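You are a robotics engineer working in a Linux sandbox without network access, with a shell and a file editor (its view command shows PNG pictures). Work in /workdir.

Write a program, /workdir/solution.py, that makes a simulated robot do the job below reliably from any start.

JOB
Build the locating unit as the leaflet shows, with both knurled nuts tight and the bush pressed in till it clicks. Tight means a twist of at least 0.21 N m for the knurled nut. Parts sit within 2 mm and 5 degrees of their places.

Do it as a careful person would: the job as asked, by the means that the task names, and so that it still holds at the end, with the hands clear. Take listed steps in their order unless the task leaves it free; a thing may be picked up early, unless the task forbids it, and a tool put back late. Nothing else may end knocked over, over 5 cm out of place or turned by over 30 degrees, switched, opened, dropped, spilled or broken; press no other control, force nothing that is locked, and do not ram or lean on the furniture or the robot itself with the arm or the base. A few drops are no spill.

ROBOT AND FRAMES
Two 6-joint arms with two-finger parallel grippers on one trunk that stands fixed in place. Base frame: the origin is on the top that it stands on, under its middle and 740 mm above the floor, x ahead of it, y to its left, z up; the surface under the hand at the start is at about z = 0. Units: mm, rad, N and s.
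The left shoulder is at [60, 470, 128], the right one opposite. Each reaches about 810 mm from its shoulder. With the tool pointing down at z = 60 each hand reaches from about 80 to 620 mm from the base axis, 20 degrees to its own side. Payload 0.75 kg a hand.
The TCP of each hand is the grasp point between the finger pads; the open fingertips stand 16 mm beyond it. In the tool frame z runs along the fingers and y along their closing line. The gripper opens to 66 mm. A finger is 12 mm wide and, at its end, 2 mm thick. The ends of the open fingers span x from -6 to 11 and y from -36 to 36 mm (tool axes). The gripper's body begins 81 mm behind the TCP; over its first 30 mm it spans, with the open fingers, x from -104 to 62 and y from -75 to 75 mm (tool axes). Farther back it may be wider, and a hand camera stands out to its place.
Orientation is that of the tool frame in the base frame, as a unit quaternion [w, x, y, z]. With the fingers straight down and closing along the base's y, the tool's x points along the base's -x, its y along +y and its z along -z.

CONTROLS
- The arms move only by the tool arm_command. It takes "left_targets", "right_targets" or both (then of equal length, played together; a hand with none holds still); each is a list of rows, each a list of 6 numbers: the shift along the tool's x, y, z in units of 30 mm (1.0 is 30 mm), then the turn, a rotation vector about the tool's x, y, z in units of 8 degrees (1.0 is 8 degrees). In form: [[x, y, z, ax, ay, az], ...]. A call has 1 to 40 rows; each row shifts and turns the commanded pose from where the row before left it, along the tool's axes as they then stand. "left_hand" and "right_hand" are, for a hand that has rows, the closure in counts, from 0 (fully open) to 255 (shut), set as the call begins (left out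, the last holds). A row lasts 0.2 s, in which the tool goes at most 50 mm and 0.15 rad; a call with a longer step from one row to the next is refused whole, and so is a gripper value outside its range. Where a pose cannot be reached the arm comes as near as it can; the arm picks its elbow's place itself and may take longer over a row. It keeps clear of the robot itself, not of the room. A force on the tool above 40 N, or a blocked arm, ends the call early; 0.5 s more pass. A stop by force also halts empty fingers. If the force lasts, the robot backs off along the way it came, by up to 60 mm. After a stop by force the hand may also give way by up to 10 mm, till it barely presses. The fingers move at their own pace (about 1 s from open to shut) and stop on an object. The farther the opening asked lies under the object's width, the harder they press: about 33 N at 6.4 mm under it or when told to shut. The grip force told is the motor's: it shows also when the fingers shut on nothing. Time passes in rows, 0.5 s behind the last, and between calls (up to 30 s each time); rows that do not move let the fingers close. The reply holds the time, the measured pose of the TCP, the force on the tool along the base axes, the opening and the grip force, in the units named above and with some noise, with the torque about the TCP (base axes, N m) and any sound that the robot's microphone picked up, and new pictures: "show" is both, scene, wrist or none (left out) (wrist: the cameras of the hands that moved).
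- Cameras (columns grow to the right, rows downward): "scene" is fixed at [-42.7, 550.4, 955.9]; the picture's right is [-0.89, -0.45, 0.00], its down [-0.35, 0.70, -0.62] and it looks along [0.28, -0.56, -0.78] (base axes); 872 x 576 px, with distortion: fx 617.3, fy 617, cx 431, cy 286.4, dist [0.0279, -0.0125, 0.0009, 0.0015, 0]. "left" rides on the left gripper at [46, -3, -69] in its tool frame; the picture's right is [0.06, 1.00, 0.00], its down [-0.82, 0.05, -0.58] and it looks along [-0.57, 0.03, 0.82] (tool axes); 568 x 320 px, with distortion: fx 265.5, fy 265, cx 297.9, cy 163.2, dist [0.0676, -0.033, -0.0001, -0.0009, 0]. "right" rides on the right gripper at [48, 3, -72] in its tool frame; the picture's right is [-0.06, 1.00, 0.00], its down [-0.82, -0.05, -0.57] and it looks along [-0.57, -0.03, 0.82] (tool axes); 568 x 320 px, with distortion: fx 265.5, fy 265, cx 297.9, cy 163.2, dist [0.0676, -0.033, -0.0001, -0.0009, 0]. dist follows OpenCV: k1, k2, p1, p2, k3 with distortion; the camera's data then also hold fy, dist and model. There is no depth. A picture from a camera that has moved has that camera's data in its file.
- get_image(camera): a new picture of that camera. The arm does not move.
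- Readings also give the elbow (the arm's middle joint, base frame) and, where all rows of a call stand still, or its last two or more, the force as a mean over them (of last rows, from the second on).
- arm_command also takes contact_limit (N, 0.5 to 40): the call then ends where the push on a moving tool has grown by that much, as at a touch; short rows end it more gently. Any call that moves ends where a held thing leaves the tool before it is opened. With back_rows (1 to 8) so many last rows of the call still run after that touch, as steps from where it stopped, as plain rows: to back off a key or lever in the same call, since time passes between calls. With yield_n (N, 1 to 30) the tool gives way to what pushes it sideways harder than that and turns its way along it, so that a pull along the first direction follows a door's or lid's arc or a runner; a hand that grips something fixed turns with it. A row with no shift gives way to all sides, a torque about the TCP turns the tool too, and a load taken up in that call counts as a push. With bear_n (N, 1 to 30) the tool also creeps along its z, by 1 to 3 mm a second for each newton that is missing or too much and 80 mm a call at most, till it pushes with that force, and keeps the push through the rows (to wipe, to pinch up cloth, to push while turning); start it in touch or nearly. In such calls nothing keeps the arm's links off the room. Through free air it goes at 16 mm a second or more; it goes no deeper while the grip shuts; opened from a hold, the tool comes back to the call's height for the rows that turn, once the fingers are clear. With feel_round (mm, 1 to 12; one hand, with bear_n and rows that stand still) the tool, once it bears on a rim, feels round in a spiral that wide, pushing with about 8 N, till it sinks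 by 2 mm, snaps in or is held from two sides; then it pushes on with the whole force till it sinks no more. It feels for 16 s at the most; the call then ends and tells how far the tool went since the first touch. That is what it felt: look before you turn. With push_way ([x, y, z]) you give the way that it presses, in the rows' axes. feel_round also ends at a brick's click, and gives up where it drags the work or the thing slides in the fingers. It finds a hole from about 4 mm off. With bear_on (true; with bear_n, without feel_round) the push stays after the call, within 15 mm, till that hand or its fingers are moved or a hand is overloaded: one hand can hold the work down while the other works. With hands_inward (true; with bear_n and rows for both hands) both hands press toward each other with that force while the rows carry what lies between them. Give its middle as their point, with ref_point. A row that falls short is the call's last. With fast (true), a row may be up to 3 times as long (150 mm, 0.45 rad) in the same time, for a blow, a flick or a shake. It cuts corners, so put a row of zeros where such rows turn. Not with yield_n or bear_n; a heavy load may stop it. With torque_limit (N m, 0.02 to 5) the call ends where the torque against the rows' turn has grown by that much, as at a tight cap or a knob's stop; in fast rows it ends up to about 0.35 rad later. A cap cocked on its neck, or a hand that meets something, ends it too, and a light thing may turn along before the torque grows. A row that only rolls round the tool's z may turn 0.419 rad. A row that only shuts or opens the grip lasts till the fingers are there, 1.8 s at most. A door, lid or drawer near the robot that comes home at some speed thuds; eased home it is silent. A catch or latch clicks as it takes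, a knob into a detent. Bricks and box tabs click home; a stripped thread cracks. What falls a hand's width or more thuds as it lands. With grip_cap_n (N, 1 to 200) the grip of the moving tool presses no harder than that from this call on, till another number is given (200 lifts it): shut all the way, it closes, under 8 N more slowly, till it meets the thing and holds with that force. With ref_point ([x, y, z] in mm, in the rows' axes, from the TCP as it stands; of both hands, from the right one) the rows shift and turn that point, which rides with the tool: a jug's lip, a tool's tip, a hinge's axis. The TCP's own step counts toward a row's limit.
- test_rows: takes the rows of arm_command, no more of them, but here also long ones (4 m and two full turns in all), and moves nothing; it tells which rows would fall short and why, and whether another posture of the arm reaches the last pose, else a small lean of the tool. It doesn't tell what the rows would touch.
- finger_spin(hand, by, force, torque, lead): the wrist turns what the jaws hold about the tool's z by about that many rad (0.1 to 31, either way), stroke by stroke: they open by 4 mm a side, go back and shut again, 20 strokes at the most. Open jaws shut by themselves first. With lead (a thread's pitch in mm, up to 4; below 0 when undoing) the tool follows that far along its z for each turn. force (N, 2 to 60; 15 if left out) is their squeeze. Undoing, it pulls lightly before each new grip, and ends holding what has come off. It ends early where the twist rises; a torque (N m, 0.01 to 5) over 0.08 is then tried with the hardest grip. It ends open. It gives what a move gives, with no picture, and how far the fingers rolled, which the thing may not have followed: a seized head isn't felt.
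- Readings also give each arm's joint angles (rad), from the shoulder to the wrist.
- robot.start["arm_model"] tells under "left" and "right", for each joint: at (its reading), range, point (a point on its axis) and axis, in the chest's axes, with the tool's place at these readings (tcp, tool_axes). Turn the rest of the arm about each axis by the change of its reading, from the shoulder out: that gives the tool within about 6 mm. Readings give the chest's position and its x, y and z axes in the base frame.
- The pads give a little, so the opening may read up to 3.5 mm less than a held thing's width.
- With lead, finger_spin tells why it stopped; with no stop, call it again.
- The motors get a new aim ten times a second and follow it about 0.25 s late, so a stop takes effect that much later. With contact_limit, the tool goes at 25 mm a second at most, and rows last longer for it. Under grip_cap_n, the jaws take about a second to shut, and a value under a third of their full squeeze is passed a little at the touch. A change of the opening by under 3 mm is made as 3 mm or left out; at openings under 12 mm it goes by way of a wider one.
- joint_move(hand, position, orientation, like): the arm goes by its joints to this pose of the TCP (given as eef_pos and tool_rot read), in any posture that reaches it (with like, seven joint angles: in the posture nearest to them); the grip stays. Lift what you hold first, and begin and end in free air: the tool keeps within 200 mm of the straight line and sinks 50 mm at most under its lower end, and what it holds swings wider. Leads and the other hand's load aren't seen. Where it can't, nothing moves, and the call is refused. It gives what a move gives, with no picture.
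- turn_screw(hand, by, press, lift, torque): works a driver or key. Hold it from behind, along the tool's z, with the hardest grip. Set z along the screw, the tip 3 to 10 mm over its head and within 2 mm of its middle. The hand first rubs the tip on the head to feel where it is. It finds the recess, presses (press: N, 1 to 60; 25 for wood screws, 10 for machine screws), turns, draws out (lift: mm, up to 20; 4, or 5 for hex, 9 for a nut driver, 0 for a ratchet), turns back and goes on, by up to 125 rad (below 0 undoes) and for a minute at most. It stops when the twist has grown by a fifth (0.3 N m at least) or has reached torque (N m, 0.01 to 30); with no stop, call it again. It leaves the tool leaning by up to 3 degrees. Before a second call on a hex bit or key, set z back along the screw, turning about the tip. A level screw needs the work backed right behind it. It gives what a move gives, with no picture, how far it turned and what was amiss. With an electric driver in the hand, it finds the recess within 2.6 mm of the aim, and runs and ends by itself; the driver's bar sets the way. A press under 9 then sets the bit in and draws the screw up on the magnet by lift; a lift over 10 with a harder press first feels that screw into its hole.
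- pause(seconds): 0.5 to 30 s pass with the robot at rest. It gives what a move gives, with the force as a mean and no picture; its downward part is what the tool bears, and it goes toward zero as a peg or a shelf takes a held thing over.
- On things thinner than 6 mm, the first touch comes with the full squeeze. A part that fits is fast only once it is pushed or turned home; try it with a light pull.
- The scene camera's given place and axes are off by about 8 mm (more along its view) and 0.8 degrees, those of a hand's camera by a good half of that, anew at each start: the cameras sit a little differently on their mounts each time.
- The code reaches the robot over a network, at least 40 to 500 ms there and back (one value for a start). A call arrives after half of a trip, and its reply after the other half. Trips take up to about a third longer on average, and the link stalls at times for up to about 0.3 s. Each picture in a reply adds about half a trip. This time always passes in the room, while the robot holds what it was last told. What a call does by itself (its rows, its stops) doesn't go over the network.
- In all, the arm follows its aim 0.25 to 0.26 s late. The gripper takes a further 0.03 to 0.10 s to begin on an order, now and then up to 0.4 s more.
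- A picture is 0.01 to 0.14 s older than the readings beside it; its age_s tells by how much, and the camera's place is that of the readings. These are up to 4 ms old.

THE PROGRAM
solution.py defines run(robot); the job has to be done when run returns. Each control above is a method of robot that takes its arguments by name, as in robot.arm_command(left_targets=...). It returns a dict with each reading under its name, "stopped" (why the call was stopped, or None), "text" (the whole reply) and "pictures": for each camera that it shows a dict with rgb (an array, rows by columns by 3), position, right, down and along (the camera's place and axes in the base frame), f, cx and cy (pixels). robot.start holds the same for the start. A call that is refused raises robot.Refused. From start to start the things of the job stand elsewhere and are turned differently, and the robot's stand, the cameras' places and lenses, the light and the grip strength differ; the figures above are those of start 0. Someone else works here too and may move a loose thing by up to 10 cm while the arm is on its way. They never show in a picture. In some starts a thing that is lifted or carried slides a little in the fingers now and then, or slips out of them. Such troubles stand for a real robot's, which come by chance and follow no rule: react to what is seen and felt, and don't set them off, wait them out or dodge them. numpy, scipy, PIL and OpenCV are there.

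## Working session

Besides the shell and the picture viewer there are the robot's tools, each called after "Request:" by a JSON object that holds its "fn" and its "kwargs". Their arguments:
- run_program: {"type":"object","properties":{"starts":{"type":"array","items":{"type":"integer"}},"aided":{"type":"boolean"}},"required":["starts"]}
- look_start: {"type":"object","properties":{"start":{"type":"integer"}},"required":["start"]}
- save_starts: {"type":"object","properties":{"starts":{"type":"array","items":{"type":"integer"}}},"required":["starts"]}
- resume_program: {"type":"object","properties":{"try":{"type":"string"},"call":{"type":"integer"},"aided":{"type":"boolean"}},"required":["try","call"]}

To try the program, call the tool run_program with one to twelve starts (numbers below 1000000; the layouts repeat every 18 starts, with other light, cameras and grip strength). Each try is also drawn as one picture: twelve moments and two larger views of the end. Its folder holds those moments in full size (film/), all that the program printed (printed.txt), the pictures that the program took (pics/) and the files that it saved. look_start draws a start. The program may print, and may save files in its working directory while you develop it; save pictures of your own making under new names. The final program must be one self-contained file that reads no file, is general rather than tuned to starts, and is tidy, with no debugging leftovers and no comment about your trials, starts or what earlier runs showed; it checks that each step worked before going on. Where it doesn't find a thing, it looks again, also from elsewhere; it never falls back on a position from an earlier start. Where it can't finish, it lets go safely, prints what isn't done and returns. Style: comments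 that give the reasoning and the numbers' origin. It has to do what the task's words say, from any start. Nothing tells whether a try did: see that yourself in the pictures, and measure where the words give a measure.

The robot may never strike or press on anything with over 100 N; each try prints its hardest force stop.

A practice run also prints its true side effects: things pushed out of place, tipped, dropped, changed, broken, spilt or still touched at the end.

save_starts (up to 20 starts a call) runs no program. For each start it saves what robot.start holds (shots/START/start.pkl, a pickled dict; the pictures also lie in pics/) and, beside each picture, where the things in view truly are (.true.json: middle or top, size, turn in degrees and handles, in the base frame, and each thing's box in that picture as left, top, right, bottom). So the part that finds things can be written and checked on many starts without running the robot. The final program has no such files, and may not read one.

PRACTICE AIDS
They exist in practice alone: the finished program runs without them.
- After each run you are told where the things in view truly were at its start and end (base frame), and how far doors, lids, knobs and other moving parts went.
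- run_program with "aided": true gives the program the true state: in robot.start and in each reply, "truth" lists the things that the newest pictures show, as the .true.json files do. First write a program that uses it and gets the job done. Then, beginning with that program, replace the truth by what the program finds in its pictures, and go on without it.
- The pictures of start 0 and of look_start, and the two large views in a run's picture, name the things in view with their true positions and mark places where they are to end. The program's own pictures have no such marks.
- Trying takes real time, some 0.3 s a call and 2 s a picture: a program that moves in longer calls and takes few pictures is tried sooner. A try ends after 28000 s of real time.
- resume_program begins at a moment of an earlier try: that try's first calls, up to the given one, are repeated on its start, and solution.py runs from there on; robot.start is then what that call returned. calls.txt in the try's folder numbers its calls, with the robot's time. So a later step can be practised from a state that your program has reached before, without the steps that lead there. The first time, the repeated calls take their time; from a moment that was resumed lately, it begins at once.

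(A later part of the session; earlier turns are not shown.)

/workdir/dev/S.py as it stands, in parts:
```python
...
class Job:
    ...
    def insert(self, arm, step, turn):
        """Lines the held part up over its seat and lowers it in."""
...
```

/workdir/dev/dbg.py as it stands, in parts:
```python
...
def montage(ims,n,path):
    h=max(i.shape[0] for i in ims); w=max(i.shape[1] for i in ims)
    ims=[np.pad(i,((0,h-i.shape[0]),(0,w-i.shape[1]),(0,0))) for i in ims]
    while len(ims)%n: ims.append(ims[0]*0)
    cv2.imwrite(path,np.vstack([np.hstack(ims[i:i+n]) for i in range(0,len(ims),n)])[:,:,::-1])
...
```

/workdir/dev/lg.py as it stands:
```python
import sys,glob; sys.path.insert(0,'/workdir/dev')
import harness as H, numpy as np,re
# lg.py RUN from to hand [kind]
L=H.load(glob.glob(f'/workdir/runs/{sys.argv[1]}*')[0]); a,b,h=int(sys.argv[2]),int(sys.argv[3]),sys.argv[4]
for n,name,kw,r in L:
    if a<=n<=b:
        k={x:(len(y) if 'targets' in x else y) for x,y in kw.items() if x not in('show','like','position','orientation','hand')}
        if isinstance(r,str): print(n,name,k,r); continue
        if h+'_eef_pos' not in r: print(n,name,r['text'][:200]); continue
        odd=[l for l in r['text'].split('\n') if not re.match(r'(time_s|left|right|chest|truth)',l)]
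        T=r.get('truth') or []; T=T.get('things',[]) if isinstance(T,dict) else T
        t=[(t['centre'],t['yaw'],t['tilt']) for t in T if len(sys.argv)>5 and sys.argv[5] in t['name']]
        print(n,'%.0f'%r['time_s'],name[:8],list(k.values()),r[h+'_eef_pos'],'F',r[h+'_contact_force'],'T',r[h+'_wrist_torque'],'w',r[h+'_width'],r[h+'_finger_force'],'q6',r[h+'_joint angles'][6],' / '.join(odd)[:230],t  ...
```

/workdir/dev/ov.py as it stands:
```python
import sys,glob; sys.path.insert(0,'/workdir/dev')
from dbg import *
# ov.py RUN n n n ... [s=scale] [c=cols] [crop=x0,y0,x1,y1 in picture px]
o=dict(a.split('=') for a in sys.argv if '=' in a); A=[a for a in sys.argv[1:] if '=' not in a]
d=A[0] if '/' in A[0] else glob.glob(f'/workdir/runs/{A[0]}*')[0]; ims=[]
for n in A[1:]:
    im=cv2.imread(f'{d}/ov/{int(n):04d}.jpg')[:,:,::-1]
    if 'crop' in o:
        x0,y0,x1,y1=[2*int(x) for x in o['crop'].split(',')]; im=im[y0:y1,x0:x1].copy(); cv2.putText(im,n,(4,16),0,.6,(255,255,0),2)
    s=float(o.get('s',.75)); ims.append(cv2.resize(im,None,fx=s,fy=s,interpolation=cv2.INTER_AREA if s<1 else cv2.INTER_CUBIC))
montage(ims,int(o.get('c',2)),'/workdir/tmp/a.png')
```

```bash
cd /workdir
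for s in 1 3 4 5 6 7 8 9 10 11 12 13; do echo "=== $s"; grep -E "MISSING|\] (left|right) \[" runs/014_start$s/printed.txt | cut -c1-330; done
```

```text
=== 1
[34 156s] base@341,105,-0 | leaflet -17,12,0 | board 3,6,0 | bush 4,6,-0 | washer 4,6,-0 | washer 5,5,0 | dowel 3,6,0 | dowel 4,6,-0 | nut 3,6,0 | nut 3,6,0 | riser 1,3,-0 | pin 2,5,-0 | green shim -1,4,-0 | blue shim -2,5,0 | retainer -0,5,-0 | ring 5,6,-0 MISSING ['red shim']
[34 156s] left [-0.1 -0.   0.2  2.   0.2  0.2] [ 49.   -0.1 -70.5]
[34 156s] right [-1.  -0.1 -0.1  4.3 -1.8  1.7] [ 46.    0.5 -69.3]
=== 3
[45 221s] base@346,-51,-0 | leaflet -13,1,0 | board 389,650,0 | retainer 5,-2,-0 | ring 6,-1,-0 | nut 17,-1,-22 | dowel 10,-1,-5 | riser 6,-0,-0 | green shim 6,-1,-0 | blue shim 6,-1,0 | red shim 6,-2,-0 | bush 17,5,-22 MISSING ['nut', 'washer', 'dowel', 'pin']
[45 221s] left [ 0.7  0.1 -0.1 -1.8 -1.3  1.4] [ 44.   -6.1 -77. ]
[45 221s] right [-0.9 -0.3 -0.1  1.8 -1.4  2.2] [ 52.2   1.8 -83.3]
=== 4
[37 174s] base@244,47,-0 | leaflet -14,-5,0 | board -1,-3,0 | nut -1,-2,0 | bush -2,-2,-0 | washer -3,-3,-0 | washer -2,-3,0 | dowel 0,-3,-0 | nut 0,-2,0 | dowel 1,-2,-0 | ring 3,-1,-0 | pin -141,-111,22 | retainer 7,-5,-0 | riser 4,-3,-0 | green shim 7,-6,-0 | red shim 7,-5,0 | blue shim 7,-6,0 MISSING []
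[37 174s] left [ 1.  -0.3  0.2 -4.3 -2.3  8.8] [ 50.6  -1.4 -70.9]
[37 174s] right [-1.5 -0.2  0.2  1.6  1.1  6. ] [ 53.6   3.9 -81.7]
=== 5
[39 176s] base@284,98,-0 | leaflet -22,2,-0 | board -3,-2,-0 | nut -3,-3,0 | bush -2,-2,0 | washer -1,-2,-0 | washer -2,-1,0 | nut -4,-2,0 | dowel -3,-1,-0 | dowel -3,-1,-0 | ring -6,-2,-0 | pin -3,-3,0 | riser -6,-0,-0 | green shim -7,-0,0 | blue shim -7,-0,-0 | red shim -8,-1,0 | retainer -6,-2,0 MISSING []
[39 176s] left [ 0.8  0.5 -0.3 -1.7  2.5  1. ] [ 49.6  -7.2 -71.8]
[39 176s] right [ 3.2  0.8 -0.3 -7.7 -0.2  1.6] [ 52.9   8.5 -73.5]
=== 6
[42 191s] base@337,51,-0 | leaflet -22,3,0 | board -1,1,-0 | nut -2,1,0 | bush -1,1,0 | washer -0,1,-0 | washer 1,1,0 | dowel -1,2,-0 | nut -1,1,0 | dowel -1,2,-0 | retainer -2,1,-0 | pin -1,3,-0 | riser -4,1,-0 | green shim -6,2,0 | blue shim -5,2,-0 | ring -1,2,-0 MISSING ['red shim']
[42 191s] left [ 0.6 -0.2  0.2 -0.7  1.2 -8.5] [ 44.2  -3.6 -74.3]
[42 191s] right [ 0.8  0.4 -0.3 -0.8 -0.3 -0. ] [ 51.5   1.6 -70.7]
=== 7
[34 164s] base@343,-47,0 | leaflet@638,-25,0 | board 6,4,-0 | nut 5,3,0 | nut 4,3,0 | bush 6,3,0 | washer 7,3,-0 | washer 7,4,0 | dowel 5,4,0 | dowel 5,5,-0 | riser 1,2,-0 | pin 4,5,-0 | ring 2,1,-0 | retainer 1,4,0 | green shim -1,1,-0 | blue shim -1,2,-0 | red shim -2,-0,0 MISSING []
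[34 164s] left [ 1.1 -0.3  0.  -1.5  0.8  4.2] [ 48.   -2.3 -78.9]
[34 164s] right [-0.1  0.3 -0.5  1.7 -1.4 -1.8] [ 49.3   9.6 -72.6]
=== 8
[38 182s] base@333,-52,-0 | leaflet@535,49,0 | board -8,-2,0 | nut -7,-2,0 | nut -8,-2,0 | bush -7,-2,0 | washer -8,-2,-0 | washer -8,-2,0 | dowel -7,-2,-0 | dowel -0,3,0 | riser -7,-1,-0 | retainer -7,-2,-0 | ring -7,-1,-0 | pin -7,-3,-0 | green shim -4,-2,-0 | blue shim -4,-2,-0 | red shim -5,-1,0 MISSING []
[38 182s] left [ 0.   0.  -0.  -0.9  1.  -1.7] [ 48.5  -1.1 -78.2]
[38 182s] right [ 0.3 -0.3  0.6 -1.5  1.3 -2.2] [ 42.7  -0.6 -61.4]
=== 9
[34 151s] base@191,99,-0 | leaflet -18,-3,0 | board -0,-1,0 | bush -0,-1,-0 | washer -0,-1,-0 | washer 0,-2,0 | dowel 0,-1,-0 | dowel 1,-1,-0 | nut 0,-1,0 | nut -0,-0,0 | pin -0,-0,-0 | green shim 3,-2,0 | blue shim 4,-3,-0 | retainer 2,-2,0 | ring 0,-1,-0 MISSING ['riser', 'red shim']
[34 151s] left [ 0.4 -0.1  0.1 -2.3 -1.  -1. ] [ 49.8  -4.7 -74.3]
[34 151s] right [-0.3  0.3 -0.4  0.   0.9 -3.5] [ 45.    3.6 -69.5]
=== 10
[41 202s] leaflet -22,-11,0 | board -4,-7,-0 | base@238,43,-0 | nut -5,-7,0 | nut -4,-7,-0 | bush -5,-6,0 | washer -5,-6,-0 | washer -5,-7,-0 | dowel -4,-7,-0 | dowel -4,-7,0 | riser -1,-6,-0 | retainer 1,-8,0 | ring -2,-5,0 | red shim 3,-7,0 | blue shim 4,-10,0 | pin -7,-9,-0 MISSING ['green shim']
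[41 202s] left [ 0.5  0.4 -1.  -4.5 -0.2 -1.9] [ 45.2  -0.3 -78.3]
[41 202s] right [ 1.9  0.5  0.1 -7.2  1.7 -3. ] [ 50.   -2.1 -68.5]
=== 11
[34 161s] base@290,46,-0 | leaflet -18,-5,-0 | board -1,-5,-0 | nut -1,-5,0 | bush -1,-4,-0 | washer -1,-4,-0 | washer -1,-5,0 | dowel 7,2,0 | nut -1,-5,0 | dowel -0,-4,-0 | retainer 0,-3,0 | ring 1,-4,-0 | riser 1,-3,-0 | green shim@284,434,20 | blue shim 3,-4,0 | red shim 3,-3,0 | pin 0,-4,0 MISSING []
[34 161s] left [-0.5  0.6 -0.8 -0.6 -0.6  1. ] [ 46.9  -1.  -67.6]
[34 161s] right [ 1.4  0.9 -0.6 -4.7  0.7  3.3] [ 50.1   2.2 -75.7]
=== 12
[40 186s] base@346,50,-0 | leaflet -13,6,0 | board 7,0,0 | nut 6,0,0 | nut 6,1,-0 | bush 7,0,-0 | washer 7,-0,-0 | washer 7,0,0 | dowel 7,1,-0 | dowel 6,0,0 | riser 5,-0,-0 | ring 6,1,-0 | pin 7,1,0 | blue shim 5,1,-0 | red shim 3,0,0 | retainer 5,-0,-0 | green shim 4,1,0 MISSING []
[40 186s] left [ 0.8 -0.5  0.4 -1.4 -1.5 -1.1] [ 46.4  -4.3 -75. ]
[40 186s] right [-0.1  0.  -0.1  0.5 -1.8  0.3] [ 46.6   5.8 -76. ]
=== 13
[43 194s] base@342,-54,-0 | leaflet@624,-40,0 | board -1,-4,0 | nut -1,-4,0 | nut -0,-4,-0 | bush -2,-4,-0 | washer -2,-5,-0 | washer -2,-5,0 | riser 1,-2,-0 | ring -1,-7,-0 | retainer 6,-5,0 | green shim 8,-2,0 | blue shim 9,-3,0 | red shim 8,-1,0 | dowel 16,4,0 | dowel -0,-5,-0 | pin -0,-1,-0 MISSING []
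[43 194s] left [-1.5  0.1 -0.3  1.7 -3.   2.9] [ 54.3  -1.2 -76.8]
[43 194s] right [-0.6  0.4 -0.6 -0.5  1.7 -0.2] [ 46.8   7.3 -67.7]
```

```bash
cd /workdir && for s in 1 3 4 5 6 7 8 9 10 11 12 13; do echo "=== $s"; grep -vE "stops so far|over the seat|lowered to|end: part|seated at|TRUTH|checkpoint|found |MISSING|\] (left|right) \[|lean |twist|stroke|press |was not found|wiggled" runs/014_start$s/printed.txt | cut -c1-170 | head -14; done
```

```text
=== 1
[51 209s]     held part unseen q 0.00 0.00 c 0.00 seen 0.00
[68 257s]     held part unseen q 0.00 0.00 c 0.00 seen 0.00
[73 280s] riser: it is not where it was
[265 1105s] Traceback (most recent call last):
  File "/workdir/dev/harness.py", line 102, in run
    try: cfg.main(sys.modules[__name__],Proxy(robot))
         ~~~~~~~~^^^^^^^^^^^^^^^^^^^^^^^^^^^^^^^^^^^^
  File "/workdir/dev/cfg.py", line 17, in main
    if not step.done: job.do(step)
                      ~~~~~~^^^^^^
  File "/workdir/dev/cfg.py", line 7, in _do
                             ~~^^^^^^^^
  File "/workdir/dev/S.py", line 1624, in do
    raise Trouble(f'the {step.kind} could not be fitted')
=== 3
[66 291s] dowel: it is not where it was
[315 1146s] Traceback (most recent call last):
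  File "/workdir/dev/harness.py", line 102, in run
    try: cfg.main(sys.modules[__name__],Proxy(robot))
         ~~~~~~~~^^^^^^^^^^^^^^^^^^^^^^^^^^^^^^^^^^^^
  File "/workdir/dev/cfg.py", line 17, in main
    if not step.done: job.do(step)
                      ~~~~~~^^^^^^
  File "/workdir/dev/cfg.py", line 7, in _do
                             ~~^^^^^^^^
  File "/workdir/dev/S.py", line 1624, in do
    raise Trouble(f'the {step.kind} could not be fitted')
S.Trouble: the washer could not be fitted

=== 4
[220 673s]     pulled 3.4 [-2.0, 4.3, -22.5]
[232 735s]    !! arm_command stopped in row 24 (left hand): the torque grew by the amount asked; the commanded pose is now the measured one stopped in row 24 (left hand):
[261 805s]     pulled 0.5 [1.0, -2.1, -21.6]
[275 870s]    !! arm_command stopped in row 23 (right hand): the torque grew by the amount asked; the commanded pose is now the measured one stopped in row 23 (right hand
[310 943s]    !! arm_command None heard: snap
[330 1007s] pin: it is not where it was
[353 1070s] ALL DONE
[353 1070s] cpu 52 s
=== 5
[50 211s]     held part unseen q 0.42 0.90 c 1.00 seen 0.46
[56 223s]     held part unseen q 0.28 0.83 c 0.92 seen 0.46
[63 238s]     held part unseen q 0.50 0.76 c 0.93 seen 0.45
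[107 339s]     not seen on its seat
[107 339s] riser: the riser is not on its seat
[261 971s] Traceback (most recent call last):
  File "/workdir/dev/harness.py", line 102, in run
    try: cfg.main(sys.modules[__name__],Proxy(robot))
         ~~~~~~~~^^^^^^^^^^^^^^^^^^^^^^^^^^^^^^^^^^^^
  File "/workdir/dev/cfg.py", line 17, in main
    if not step.done: job.do(step)
                      ~~~~~~^^^^^^
  File "/workdir/dev/cfg.py", line 7, in _do
                             ~~^^^^^^^^
=== 6
[57 228s]     held part unseen q 0.00 0.00 c 0.00 seen 0.00
[66 251s]    !! arm_command stopped in row 10 (right hand): the held thing left the tool; the commanded pose is now the measured one stopped in row 10 (right hand): the h
[66 251s] dowel: the right arm was stopped: stopped in row 10 (right hand): the held thing left the tool; the commanded pose is now the measured one
[280 967s] Traceback (most recent call last):
  File "/workdir/dev/harness.py", line 102, in run
    try: cfg.main(sys.modules[__name__],Proxy(robot))
         ~~~~~~~~^^^^^^^^^^^^^^^^^^^^^^^^^^^^^^^^^^^^
  File "/workdir/dev/cfg.py", line 17, in main
    if not step.done: job.do(step)
                      ~~~~~~^^^^^^
  File "/workdir/dev/cfg.py", line 7, in _do
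                             ~~^^^^^^^^
  File "/workdir/dev/S.py", line 1624, in do
    raise Trouble(f'the {step.kind} could not be fitted')
=== 7
[198 641s]     pulled 4.4 [-13.4, -23.7, -9.8]
[199 643s] nut: the right arm was stopped: stopped in row 7 (right hand): the force on the tool passed its limit at 40 N (the readings are from after the stop); the comma
[200 645s] nut: the right arm was stopped: stopped in row 6 (right hand): the held thing left the tool; the commanded pose is now the measured one
[234 779s]     SLID [ 1.16 -0.19  4.96  0.01 -0.04 -0.  ] rims 0.20 -> 0.84
[239 795s] nut: the right arm was stopped: stopped in row 12 (right hand): the force on the tool passed its limit at 44 N (the readings are from after the stop); the comm
[277 946s]     SLID [ 1.1  -0.11  4.98  0.01 -0.05 -0.  ] rims 0.18 -> 0.76
[281 960s]     SLID [ 0.6   0.09  8.71  0.01 -0.02 -0.  ] rims 0.26 -> 0.82
[282 963s]     held part unseen q 0.21 0.59 c 0.78 seen 0.55
[283 967s]     held part unseen q 0.17 0.53 c 0.81 seen 0.53
[285 970s]     held part unseen q 0.22 0.53 c 0.89 seen 0.54
[290 978s]     pulled 0.3 [-7.1, -14.1, -26.3]
[492 1938s] Traceback (most recent call last):
  File "/workdir/dev/harness.py", line 102, in run
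    try: cfg.main(sys.modules[__name__],Proxy(robot))
=== 8
[57 235s] dowel: it is not where it was
[125 415s]    !! arm_command stopped in row 5 (left hand): the held thing left the tool; the commanded pose is now the measured one stopped in row 5 (left hand): the held
[125 415s] red shim: the left arm was stopped: stopped in row 5 (left hand): the held thing left the tool; the commanded pose is now the measured one
[138 453s]     held part unseen q 0.45 0.86 c 0.76 seen 0.67
[155 495s] retainer: the left arm was stopped: stopped in row 4 (left hand): the force on the tool passed its limit at 40 N (the readings are from after the stop); the co
[233 706s]     pulled 6.0 [-11.0, -19.6, -25.1]
[234 708s] nut: the right arm was stopped: stopped in row 9 (right hand): the held thing left the tool; the commanded pose is now the measured one
[268 843s]     SLID [ 1.15 -0.12  2.78  0.01 -0.01 -0.  ] rims 0.19 -> 0.72
[270 846s] nut: the right arm was stopped: stopped in row 3 (right hand): the force on the tool passed its limit at 40 N (the readings are from after the stop); the comma
[305 981s]     held part unseen q 0.43 0.85 c 0.90 seen 0.62
[306 984s]     held part unseen q 0.43 0.75 c 0.91 seen 0.62
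[307 988s]     SLID [ 0.67 -0.18  4.    0.02 -0.01 -0.  ] rims 0.12 -> 0.79
[308 991s] nut: the right arm was stopped: stopped in row 11 (right hand): the force on the tool passed its limit at 41 N (the readings are from after the stop); the comm
[339 1110s] nut: the right arm was stopped: stopped in row 8 (right hand): the held thing left the tool; the commanded pose is now the measured one
=== 9
[61 231s]     held part unseen q 0.49 0.52 c 0.97 seen 0.45
[259 1166s] Traceback (most recent call last):
  File "/workdir/dev/harness.py", line 102, in run
    try: cfg.main(sys.modules[__name__],Proxy(robot))
         ~~~~~~~~^^^^^^^^^^^^^^^^^^^^^^^^^^^^^^^^^^^^
  File "/workdir/dev/cfg.py", line 17, in main
    if not step.done: job.do(step)
                      ~~~~~~^^^^^^
  File "/workdir/dev/cfg.py", line 7, in _do
                             ~~^^^^^^^^
  File "/workdir/dev/S.py", line 1624, in do
    raise Trouble(f'the {step.kind} could not be fitted')
S.Trouble: the riser could not be fitted

=== 10
[49 221s]     held part unseen q 0.39 0.41 c 1.00 seen 0.60
[62 259s] dowel: it is not where it was
[66 267s] dowel: it is not where it was
[70 275s] dowel: it is not where it was
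[74 282s] dowel: it is not where it was
[78 290s] dowel: it is not where it was
[82 298s] dowel: it is not where it was
[86 306s] dowel: it is not where it was
[90 314s] dowel: it is not where it was
[94 321s] dowel: it is not where it was
[98 329s] dowel: it is not where it was
[98 329s] Traceback (most recent call last):
  File "/workdir/dev/harness.py", line 102, in run
    try: cfg.main(sys.modules[__name__],Proxy(robot))
=== 11
[51 210s]     held part unseen q 0.00 0.00 c 0.00 seen 0.00
[54 221s] dowel: it is not where it was
[70 267s]     held part unseen q 0.48 0.66 c 0.97 seen 0.57
[121 409s] red shim: the left arm was stopped: out of reach
[127 422s] red shim: the left arm was stopped: out of reach
[133 435s] red shim: the left arm was stopped: out of reach
[139 448s] red shim: the left arm was stopped: out of reach
[145 461s] red shim: the left arm was stopped: out of reach
[151 474s] red shim: the left arm was stopped: out of reach
[157 487s] red shim: the left arm was stopped: out of reach
[163 500s] red shim: the left arm was stopped: out of reach
[169 513s] red shim: the left arm was stopped: out of reach
[175 526s] red shim: the left arm was stopped: out of reach
[175 526s] Traceback (most recent call last):
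=== 12
[55 227s]     SLID [ 1.76  0.03 -2.39  0.   -0.12  0.  ] rims 0.00 -> 0.88
[88 323s] riser: it is not where it was
[229 713s]     pulled 4.0 [-7.8, 11.6, -26.2]
[230 716s]    !! arm_command stopped in row 7 (left hand): the held thing left the tool; the commanded pose is now the measured one stopped in row 7 (left hand): the held
[230 716s] nut: the left arm was stopped: stopped in row 7 (left hand): the held thing left the tool; the commanded pose is now the measured one
[291 944s]     SLID [ 1.07 -0.07  5.13  0.02 -0.04 -0.  ] rims 0.21 -> 0.73
[293 949s] nut: the left arm was stopped: stopped in row 8 (left hand): the force on the tool passed its limit at 40 N (the readings are from after the stop); the command
[325 1060s]     SLID [ -0.08   0.13 -11.19  -0.    -0.03   0.  ] rims 0.35 -> 0.85
[326 1066s]     SLID [ 1.59 -0.25  0.7  -0.   -0.34 -0.  ] rims 0.46 -> 0.87
[328 1073s]     SLID [ 3.62  0.06  3.97  0.03 -0.59  0.  ] rims 0.48 -> 0.89
[329 1079s]     held part unseen q 0.20 0.65 c 0.99 seen 0.73
[330 1082s]     held part unseen q 0.33 0.51 c 0.98 seen 0.71
[331 1085s]     held part unseen q 0.48 0.62 c 1.00 seen 0.73
[335 1094s]     held part unseen q 0.32 0.65 c 0.98 seen 0.72
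=== 13
[44 201s] dowel: it is not where it was
[204 599s]     pulled 0.1 [-13.9, -22.3, -13.0]
[224 674s]    !! arm_command stopped in row 29 (right hand): the torque grew by the amount asked; the commanded pose is now the measured one stopped in row 29 (right hand
[254 728s]     pulled 2.7 [-4.8, -6.3, -21.8]
[268 791s]    !! arm_command stopped in row 24 (right hand): the torque grew by the amount asked; the commanded pose is now the measured one stopped in row 24 (right hand
[300 850s]    !! arm_command None heard: snap
[337 941s] ALL DONE
[337 941s] cpu 49 s
```

```bash
cd /workdir && export OMP_NUM_THREADS=1 OPENBLAS_NUM_THREADS=1; cat dev/dbg.py; for s in 1 6 9 10; do grep -E "found" runs/014_start$s/printed.txt | grep -E "shim|riser" | grep -v "not found" | head -5| cut -c1-150; done; ls runs/014_start1/ov | head -50 | tr '\n' ' '
```

```text
import numpy as np, cv2, pickle, json
np.set_printoptions(precision=2, suppress=True, linewidth=200)
def overlay(S,view,items,sc=2,gamma=.75):
    """items: (shape, pose in camera, colour)"""
    im=((np.clip(view.image,0,255)/255)**gamma*255); im[view.valid==0]*=(1,.7,1)
    im=cv2.resize(im.astype(np.uint8),None,fx=sc,fy=sc,interpolation=cv2.INTER_CUBIC)
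    for it in items:
        shape,M,col=it[:3]
        E=shape.edges(S.inverse(M)[:3,3]); P=S.apply(M,E[:,:3]); ok=view.shows(P)
        if len(it)>3 and it[3] is not None: ok&=~it[3].hide(P,np.zeros(3))
        for u in (view.project(P[ok])+.5)*sc-.5: cv2.circle(im,tuple(int(x) for x in u.round()),0 if sc<3 else 1,col,-1)
    return im
def montage(ims,n,path):
    h=max(i.shape[0] for i in ims); w=max(i.shape[1] for i in ims)
    ims=[np.pad(i,((0,h-i.shape[0]),(0,w-i.shape[1]),(0,0))) for i in ims]
    while len(ims)%n: ims.append(ims[0]*0)
    cv2.imwrite(path,np.vstack([np.hstack(ims[i:i+n]) for i in range(0,len(ims),n)])[:,:,::-1])
def campose(S,p):
    u,_,v=np.linalg.svd(np.array([p['right'],p['down'],p['along']]).T); return S.pose(p['position'],u@v)
NAMES={'riser':'riser block','retainer':'pin retainer','ring':'rest ring','pin':'bullet nose pin','board':'parts board','nut':'knurled nut','bush':'pin bush','washer':'thick washer'}
def truths(i):
    D={}
    for c in ['scene','left','right']:
        for t in json.load(open(f'/workdir/shots/{i}/pics/000_{c}.true.json'))['things']: D[(t['name'],tuple(t['centre']))]=t
    out={}
    for k in sorted(D): out.setdefault(k[0],[]).append(D[k])
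    return out
[25 111s]     found riser [ 93. 147.  -0.] q 0.84 c 1.00 seen 0.68 d 426
[30 137s]     found green shim [280. 486.  20.] q 0.87 c 1.00 seen 0.65 d 255
[30 137s]     found blue shim [353. 501.  20.] q 0.81 c 1.00 seen 1.00 d 287
[77 291s]     found riser [162. 211.  -0.] q 0.92 c 0.99 seen 0.95 d 272
[38 174s]     found riser [410. 298.  -0.] q 0.97 c 1.00 seen 1.00 d 393
[39 177s]     found green shim [447. 434.  20.] q 0.90 c 1.00 seen 1.00 d 268
[39 177s]     found blue shim [523. 431.  20.] q 0.82 c 1.00 seen 0.70 d 312
[30 132s]     found green shim [305. 480.  20.] q 0.92 c 1.00 seen 1.00 d 266
[30 132s]     found blue shim [375. 450.  20.] q 0.81 c 1.00 seen 0.71 d 311
[35 174s]     found riser [129. 188.  -0.] q 0.98 c 0.77 seen 0.46 d 254
[37 184s]     found red shim [285. 401.  20.] q 0.94 c 1.00 seen 1.00 d 282
[38 187s]     found blue shim [421. 465.  20.] q 0.92 c 1.00 seen 0.57 d 250
0006.jpg 0008.jpg 0009.jpg 0010.jpg 0011.jpg 0012.jpg 0013.jpg 0014.jpg 0016.jpg 0017.jpg 0018.jpg 0019.jpg 0020.jpg 0021.jpg 0022.jpg 0023.jpg 0024.jpg 0025.jpg 0026.jpg 0028.jpg 0029.jpg 0030.jpg 0031.jpg 0033.jpg 0034.jpg 0037.jpg 0038.jpg 0044.jpg 0045.jpg 0046.jpg 0047.jpg 0051.jpg 0053.jpg 0055.jpg 0056.jpg 0062.jpg 0063.jpg 0064.jpg 0068.jpg 0070.jpg 0072.jpg 0073.jpg 0076.jpg 0077.jpg 0078.jpg 0079.jpg 0085.jpg 0086.jpg 0087.jpg 0088.jpg 
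```

```bash
cd /workdir && export OMP_NUM_THREADS=1 OPENBLAS_NUM_THREADS=1; python dev/ov.py 014_start1/ 2>/dev/null; python dev/ov.py /workdir/runs/014_start1 30 31 33 34 s=0.6 c=2
```

```text
(no output)
```

View /workdir/tmp/a.png

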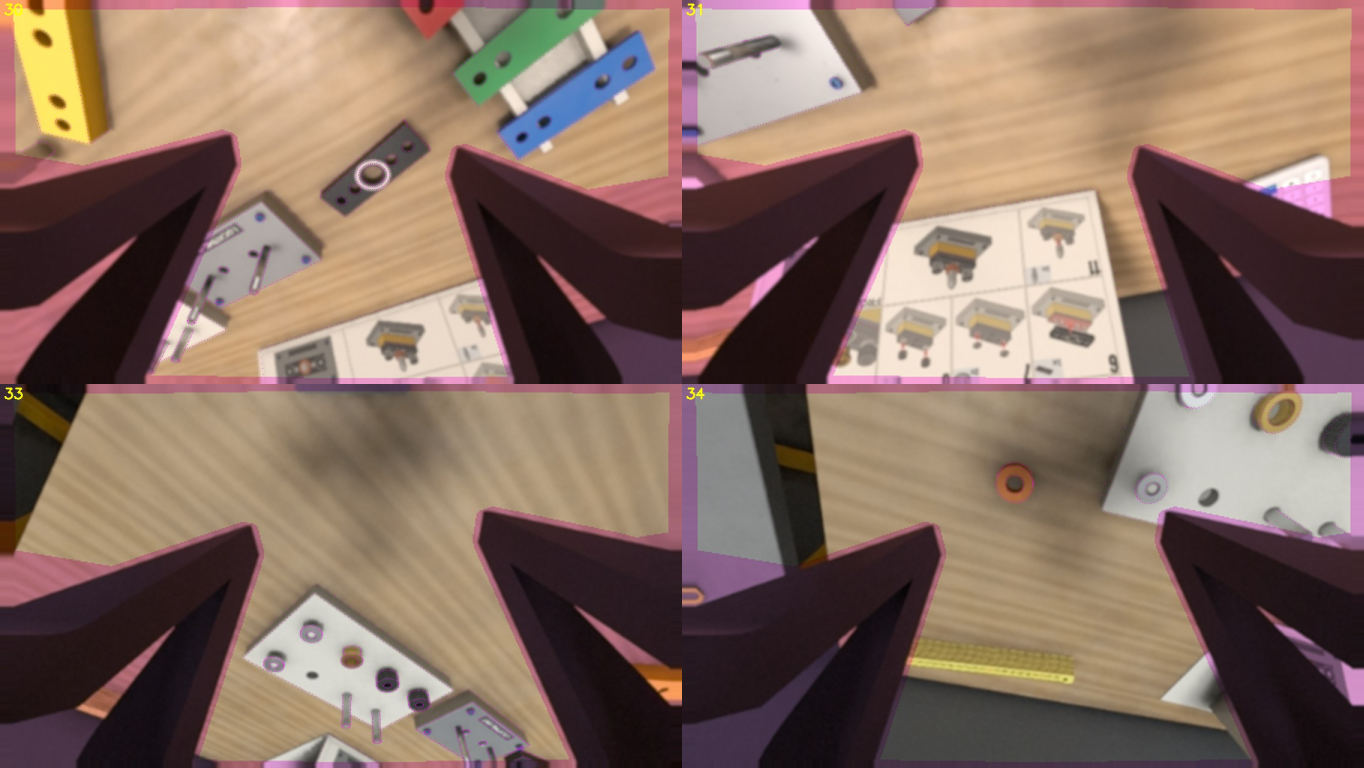

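```bash
cd /workdir && export OMP_NUM_THREADS=1 OPENBLAS_NUM_THREADS=1; grep -h "found" runs/014_start3/printed.txt | grep -v "not f" | head -5 | cut -c1-150; grep -h "found pin" runs/014_start4/printed.txt; for s in 8 11 13; do grep -h "found dowel" runs/014_start$s/printed.txt; done; for s in 1 4 5 6 7 8 9 10 11 12 13; do grep -hE "found (board|base|leaf)" runs/014_start$s/printed.txt | cut -c1-100 | tr '\n' ' '; echo; done
cat > dev/ovs.py <<'E'
import sys,glob; sys.path.insert(0,'/workdir/dev')
from dbg import *
# ovs.py RUN start:n start:n ... [s=scale] [c=cols] [crop=x0,y0,x1,y1 in picture px]
o=dict(a.split('=') for a in sys.argv if '=' in a); A=[a for a in sys.argv[1:] if '=' not in a]; ims=[]
for a in A[1:]:
    st,n,*cr=a.split(':'); im=cv2.imread(f'/workdir/runs/{A[0]}_start{st}/ov/{int(n):04d}.jpg')[:,:,::-1]
    if cr or 'crop' in o:
        x0,y0,x1,y1=[2*int(x) for x in (cr[0] if cr else o['crop']).split(',')]; im=im[y0:y1,x0:x1]
    im=im.copy(); im[:30,:150]//=3; cv2.putText(im,f'{st}:{n}',(4,24),0,.8,(255,255,0),2)
    s=float(o.get('s',.6)); ims.append(cv2.resize(im,None,fx=s,fy=s,interpolation=cv2.INTER_AREA if s<1 else cv2.INTER_CUBIC))
montage(ims,int(o.get('c',2)),'/workdir/tmp/a.png')
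E
```

```text
[6 14s]     found base [342. -46.   0.] q 0.88 c 1.00 seen 0.85 d 411
[6 14s]     found leaflet [589. -77.   0.] q 1.00 c 0.95 seen 0.75 d 522
[14 60s]     found board [674. 321.   0.] q 0.69 c 0.51 seen 0.72 d 802
[36 168s]     found retainer [248.  95.  -0.] q 0.88 c 0.92 seen 1.00 d 433
[36 168s]     found ring [176. -95.  -0.] q 0.96 c 1.00 seen 1.00 d 313
[31 146s]     found pin [ 169. -169.   22.] q 0.76 c 0.96 seen 1.00 d 252
[331 1010s]     found pin [313. -62.  -0.] q 0.90 c 1.00 seen 1.00 d 358
[32 149s]     found dowel [ 400. -352.    5.] q 0.82 c 1.00 seen 0.69 d 277
[32 149s]     found dowel [ 407. -348.    5.] q 0.67 c 0.86 seen 0.69 d 281
[60 240s]     found dowel [ 409. -292.    5.] q 0.85 c 1.00 seen 0.68 d 272
[24 111s]     found dowel [ 395. -241.    5.] q 0.67 c 0.91 seen 0.71 d 292
[25 116s]     found dowel [ 388. -247.    5.] q 0.73 c 1.00 seen 0.71 d 247
[58 230s]     found dowel [ 392. -188.    5.] q 0.81 c 1.00 seen 0.71 d 319
[43 194s]     found dowel [ 441. -239.    5.] q 0.67 c 0.65 seen 0.69 d 445
[43 194s]     found dowel [ 425. -308.    5.] q 0.78 c 0.76 seen 0.69 d 409
[47 206s]     found dowel [ 425. -247.    5.] q 0.81 c 1.00 seen 0.69 d 249
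[6 15s]     found base [345.  93.  -0.] q 0.89 c 1.00 seen 0.81 d 488 [6 15s]     found leaflet [636. 137.   0.] q 0.98 c 0.95 seen 0.81 d 654 [6 15s]     found board [ 369. -159.    0.] q 1.00 c 0.94 seen 0.51 d 352 
[6 15s]     found base [219.  48.  -0.] q 0.94 c 1.00 seen 0.89 d 414 [6 15s]     found leaflet [500. 113.   0.] q 0.98 c 0.93 seen 0.86 d 586 [16 74s]     found board [ 221. -247.    0.] q 0.90 c 0.99 seen 0.65 d 584 
[6 14s]     found base [261.  90.   0.] q 0.87 c 1.00 seen 0.85 d 431 [6 14s]     found leaflet [530.  48.   0.] q 0.93 c 0.96 seen 0.76 d 551 [16 72s]     found board [ 292. -219.    0.] q 0.93 c 0.95 seen 1.00 d 592 
[6 14s]     found base [337.  46.  -0.] q 0.88 c 1.00 seen 0.82 d 455 [6 14s]     found leaflet [608.  -2.   0.] q 1.00 c 0.93 seen 0.73 d 566 [14 58s]     found board [ 356. -196.    0.] q 0.92 c 0.57 seen 0.47 d 346 
[6 15s]     found base [353. -52.   0.] q 0.91 c 1.00 seen 0.85 d 401 [6 15s]     found leaflet [644. -47.   0.] q 1.00 c 0.82 seen 0.78 d 556 [10 41s]     found board [ 453. -290.   -0.] q 1.00 c 0.95 seen 0.50 d 351 
[6 11s]     found base [336. -50.  -0.] q 0.88 c 1.00 seen 0.90 d 395 [6 11s]     found leaflet [537.  45.   0.] q 0.94 c 0.92 seen 0.71 d 545 [16 71s]     found board [ 357. -370.    0.] q 0.85 c 0.98 seen 1.00 d 715 
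[6 13s]     found base [205. 102.  -0.] q 0.88 c 1.00 seen 0.89 d 417 [6 13s]     found leaflet [478.  43.   0.] q 0.94 c 0.93 seen 0.83 d 520 [8 27s]     found board [ 231. -165.    0.] q 0.93 c 0.98 seen 0.66 d 470 
[8 29s]     found leaflet [542. -38.  -0.] q 1.00 c 0.91 seen 0.79 d 559 [8 29s]     found board [ 211. -220.    0.] q 0.92 c 0.97 seen 0.57 d 492 [14 64s]     found base [240.  41.   0.] q 0.91 c 1.00 seen 0.91 d 457 
[6 17s]     found base [266.  40.  -0.] q 0.95 c 1.00 seen 0.81 d 410 [6 17s]     found leaflet [546.  55.   0.] q 0.94 c 0.95 seen 0.74 d 562 [8 31s]     found board [ 349. -270.    0.] q 0.99 c 0.96 seen 0.48 d 577 
[6 14s]     found base [342.  46.   0.] q 0.88 c 1.00 seen 0.76 d 458 [6 14s]     found leaflet [586.  80.   0.] q 0.99 c 0.94 seen 0.81 d 597 [16 74s]     found board [ 306. -247.   -0.] q 0.93 c 0.96 seen 1.00 d 619 
[6 10s]     found base [337. -51.  -0.] q 0.89 c 1.00 seen 0.91 d 403 [6 10s]     found leaflet [622. -32.   0.] q 0.93 c 0.83 seen 0.70 d 550 [16 68s]     found board [ 383. -331.    0.] q 0.86 c 0.98 seen 1.00 d 704 
```

```bash
cd /workdir && export OMP_NUM_THREADS=1 OPENBLAS_NUM_THREADS=1; python dev/ovs.py 014 3:14 4:31 8:32 13:43 10:65 10:66 s=0.62
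```

```text
(no output)
```

View /workdir/tmp/a.png

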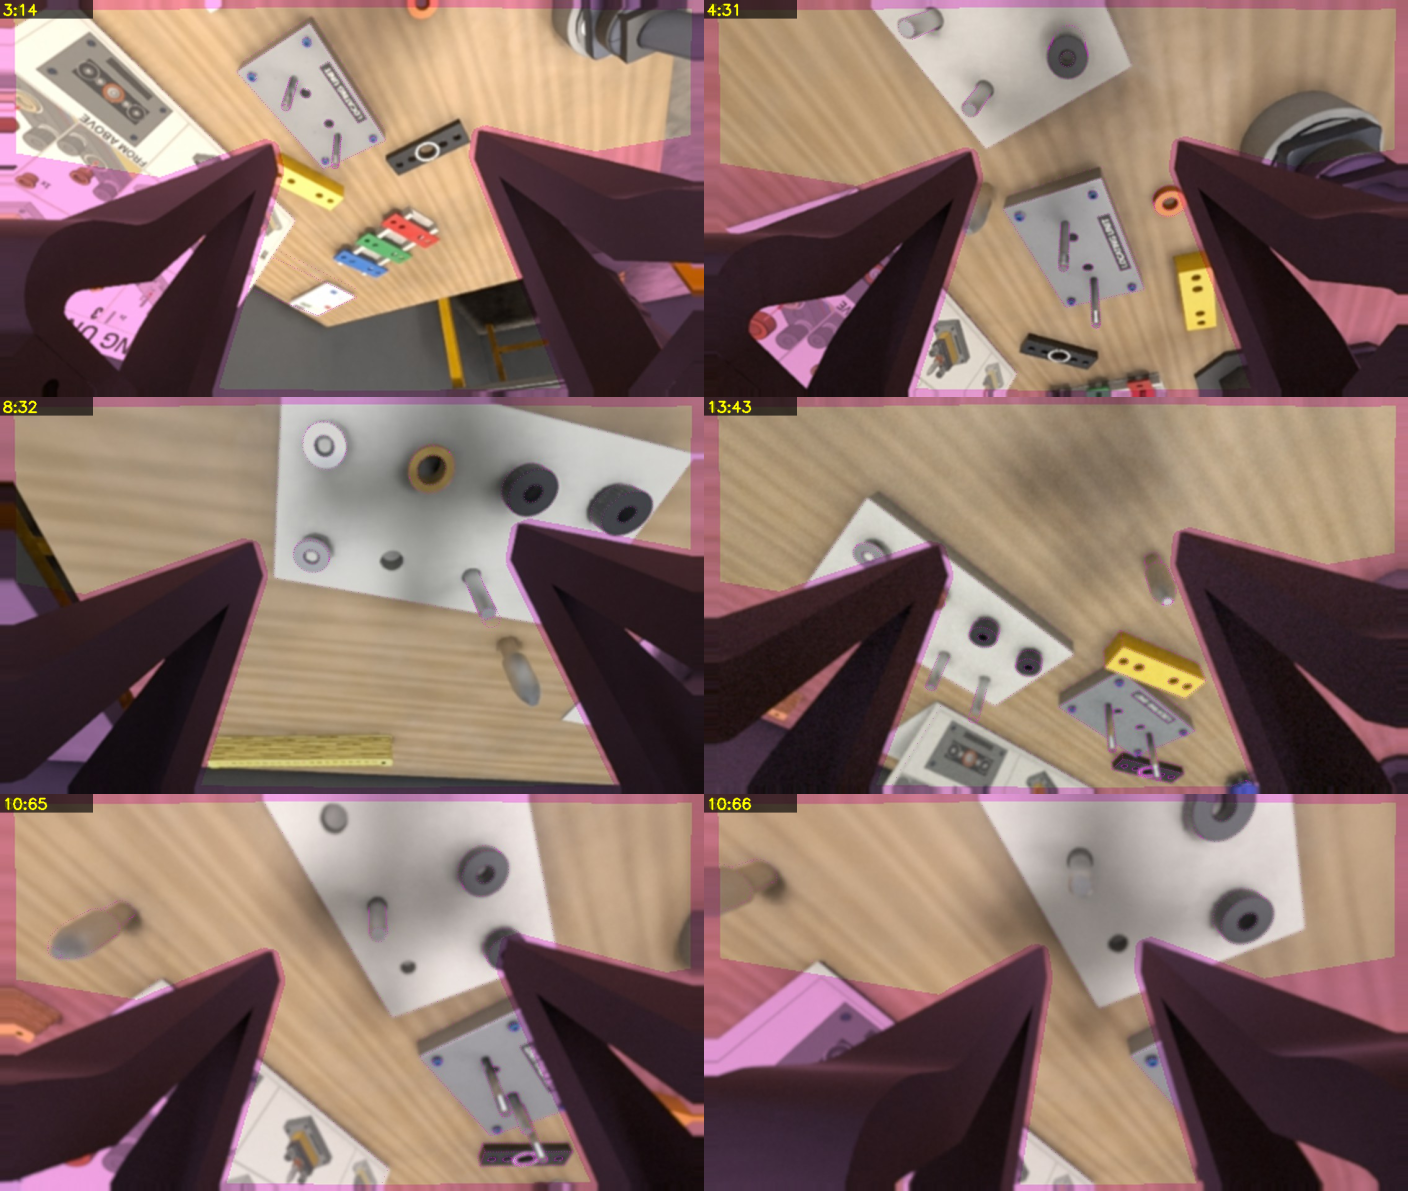

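```bash
cd /workdir && export OMP_NUM_THREADS=1 OPENBLAS_NUM_THREADS=1; ls runs/014_start5/ov | sed -n '48,62p' | tr '\n' ' '; python dev/ovs.py 014 5:105 5:107 1:51 5:50 6:57 12:55 s=0.62;  python dev/lg.py 014_start6 60 70 right dowel | cut -c1-330;  python dev/lg.py 014_start8 120 127 left red | cut -c1-330; python dev/lg.py 014_start8 153 157 left retai | cut -c1-200; python dev/lg.py 014_start11 119 122 left | cut -c1-400
```

```text
0089.jpg 0095.jpg 0096.jpg 0097.jpg 0105.jpg 0107.jpg 0110.jpg 0111.jpg 0112.jpg 0113.jpg 0114.jpg 0116.jpg 0117.jpg 0119.jpg 0120.jpg 60 238 arm_comm [26, 147] [399.3, -170.9, 159.7] F [14.5, 14.2, 2.2] T [0.06, 0.04, -0.03] w 27.6 0.1 q6 0.028  [([340.0, 76.0, 37.0], -43.0, 0), ([397.0, -171.0, 38.0], 93.0, 0)]
61 241 arm_comm [13] [398.4, -169.8, 111.4] F [1.8, 1.7, 5.8] T [-0.26, 0.2, 0.01] w 27.6 0.1 q6 0.028  [([340.0, 76.0, 37.0], -43.0, 0), ([397.0, -171.0, 38.0], 93.0, 0)]
62 245 arm_comm [14] [398.6, -169.1, 78.3] F [2.3, 2.1, 5.6] T [-0.29, 0.19, 0.01] w 27.6 0.1 q6 0.033  [([340.0, 76.0, 37.0], -43.0, 0), ([397.0, -171.0, 38.0], 93.0, 0)]
63 246 arm_comm [4] [397.8, -169.7, 70.3] F [1.9, 2.2, 6.1] T [-0.28, 0.2, 0.01] w 27.6 0.1 q6 0.033  [([340.0, 76.0, 37.0], -43.0, 0), ([397.0, -171.0, 38.0], 93.0, 0)]
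64 247 arm_comm [1, 255] [397.5, -169.9, 69.5] F [-1.6, -2.2, 4.6] T [0.17, -0.15, -0.02] w 10.8 33.2 q6 0.033  [([340.0, 76.0, 37.0], -43.0, 0), ([396.0, -170.0, 38.0], 92.0, 1)]
65 248 arm_comm [1] [397.5, -169.9, 69.4] F [-1.6, -1.4, 6.2] T [0.18, -0.15, 0.0] w 10.8 33.1 q6 0.033  [([340.0, 76.0, 37.0], -43.0, 0), ([396.0, -170.0, 38.0], 92.0, 1)]
66 251 arm_comm [10] [398.4, -168.9, 94.3] F [7.0, 6.2, 2.9] T [-0.2, 0.29, -0.03] w 0.0 25.6 q6 0.033 stopped in row 10 (right hand): the held thing left the tool; the commanded pose is now the measured one [([340.0, 76.0, 37.0], -43.0, 0), ([396.0, -171.0, 38.0], 99.0, 0)]
67 253 arm_comm [1, 217] [398.5, -168.8, 94.1] F [5.0, 4.2, 2.4] T [-0.2, 0.27, -0.02] w 10.1 0.0 q6 0.033  [([340.0, 76.0, 37.0], -43.0, 0), ([396.0, -171.0, 38.0], 99.0, 0)]
68 255 arm_comm [8] [397.3, -169.8, 125.2] F [-0.3, -1.2, -8.5] T [0.24, -0.22, 0.03] w 10.1 0.0 q6 0.033  [([340.0, 76.0, 37.0], -43.0, 0), ([396.0, -171.0, 38.0], 99.0, 0)]
69 256 joint_mo [] [397.1, -169.9, 124.4] F [0.1, 0.4, 4.8] T [-0.01, 0.02, 0.01] w 10.1 0.1 q6 0.033  [([340.0, 76.0, 37.0], -43.0, 0), ([396.0, -171.0, 38.0], 99.0, 0)]
70 258 arm_comm [7, 2] [369.5, -197.1, 193.5] F [12.7, 11.5, 5.2] T [-0.13, 0.3, -0.04] w 65.3 0.0 q6 -0.002  [([340.0, 76.0, 37.0], -43.0, 0), ([396.0, -171.0, 38.0], 99.0, 0)]
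120 406 arm_comm [14] [192.2, 336.6, 42.0] F [0.7, 0.4, 6.6] T [0.2, 0.2, 0.08] w 56.0 0.0 q6 -0.941  [([194.0, 343.0, 22.0], -113.0, 0)]
121 408 arm_comm [4] [193.1, 335.4, 34.4] F [0.8, 0.9, 6.6] T [0.22, 0.18, 0.04] w 56.0 0.1 q6 -0.934  [([194.0, 343.0, 22.0], -113.0, 0)]
122 409 arm_comm [1, 255] [193.1, 335.6, 34.0] F [-5.0, 4.7, 7.1] T [-0.21, -0.23, -0.02] w 38.7 33.0 q6 -0.929  [([195.0, 343.0, 22.0], -113.0, 0)]
123 410 arm_comm [1] [193.1, 335.6, 34.0] F [-3.5, 4.5, 7.3] T [-0.23, -0.23, -0.05] w 38.7 33.3 q6 -0.929  [([195.0, 343.0, 22.0], -113.0, 0)]
124 413 arm_comm [10] [192.1, 337.4, 56.6] F [2.2, -1.0, -8.8] T [-0.23, -0.21, -0.03] w 38.7 32.9 q6 -0.951  [([194.0, 344.0, 44.0], -113.0, 0)]
125 415 arm_comm [5] [192.0, 337.0, 78.1] F [-0.4, 0.8, 0.1] T [-0.05, 0.05, 0.05] w 0.0 26.0 q6 -0.97 stopped in row 5 (left hand): the held thing left the tool; the commanded pose is now the measured one [([192.0, 345.0, 22.0], -113.0, 0)]
126 416 arm_comm [1, 217] [191.8, 336.7, 78.1] F [-1.5, 0.8, 1.2] T [-0.05, 0.02, 0.02] w 9.9 0.1 q6 -0.969  [([192.0, 345.0, 22.0], -113.0, 0)]
127 419 arm_comm [9] [191.7, 337.4, 111.3] F [0.9, -3.3, -9.1] T [-0.19, -0.15, -0.04] w 9.9 0.0 q6 -1.0  [([192.0, 345.0, 22.0], -113.0, 0)]
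153 488 arm_comm [5] [223.8, 117.8, 58.8] F [0.5, -1.2, -12.5] T [-0.28, -0.15, 0.03] w 39.7 32.3 q6 1.197  [([221.0, 120.0, 47.0], -165.0, 1)]
154 493 arm_comm [19] [339.1, -49.1, 139.9] F [-13.1, 24.3, -11.2] T [-0.25, -0.08, 0.03] w 39.7 32.8 q6 2.606  [([341.0, -49.0, 127.0], -90.0, 1)]
155 495 arm_comm [12] [331.0, -52.0, 116.2] F [-13.1, 22.9, -9.1] T [-0.24, -0.07, 0.06] w 39.7 32.6 q6 2.608 stops so far: 1, the hardest at 40 N / stopped in row 4 (left hand): the force on the tool
156 498 arm_comm [9] [331.0, -52.4, 132.1] F [6.8, -13.0, -7.0] T [-0.12, -0.14, 0.04] w 39.7 33.1 q6 2.606 stops so far: 1, the hardest at 40 N [([333.0, -52.0, 119.0], -90.0, 1)]
157 499 joint_mo [] [330.5, -50.6, 120.3] F [-4.8, 9.6, -5.4] T [-0.17, -0.05, -0.02] w 39.7 33.2 q6 2.606 stops so far: 1, the hardest at 40 N [([333.0, -51.0, 107.0], -90.0, 1)]
119 403 arm_comm [20, 40] [209.5, 419.6, 120.8] F [5.0, -4.7, 3.2] T [0.05, 0.27, 0.07] w 56.0 0.0 q6 -0.871  
120 407 arm_comm [13] [210.9, 420.5, 73.7] F [1.1, 0.4, 5.9] T [0.09, 0.39, 0.0] w 56.0 0.0 q6 -0.848  
121 409 arm_comm [14] [210.1, 419.7, 69.9] F [1.2, 1.3, 7.4] T [0.1, 0.39, 0.05] w 56.0 0.1 q6 -0.846  
122 411 arm_comm [1, 2] [209.9, 419.6, 69.6] F [2.6, 0.9, -0.4] T [-0.04, 0.08, 0.0] w 65.0 0.1 q6 -0.846  
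```

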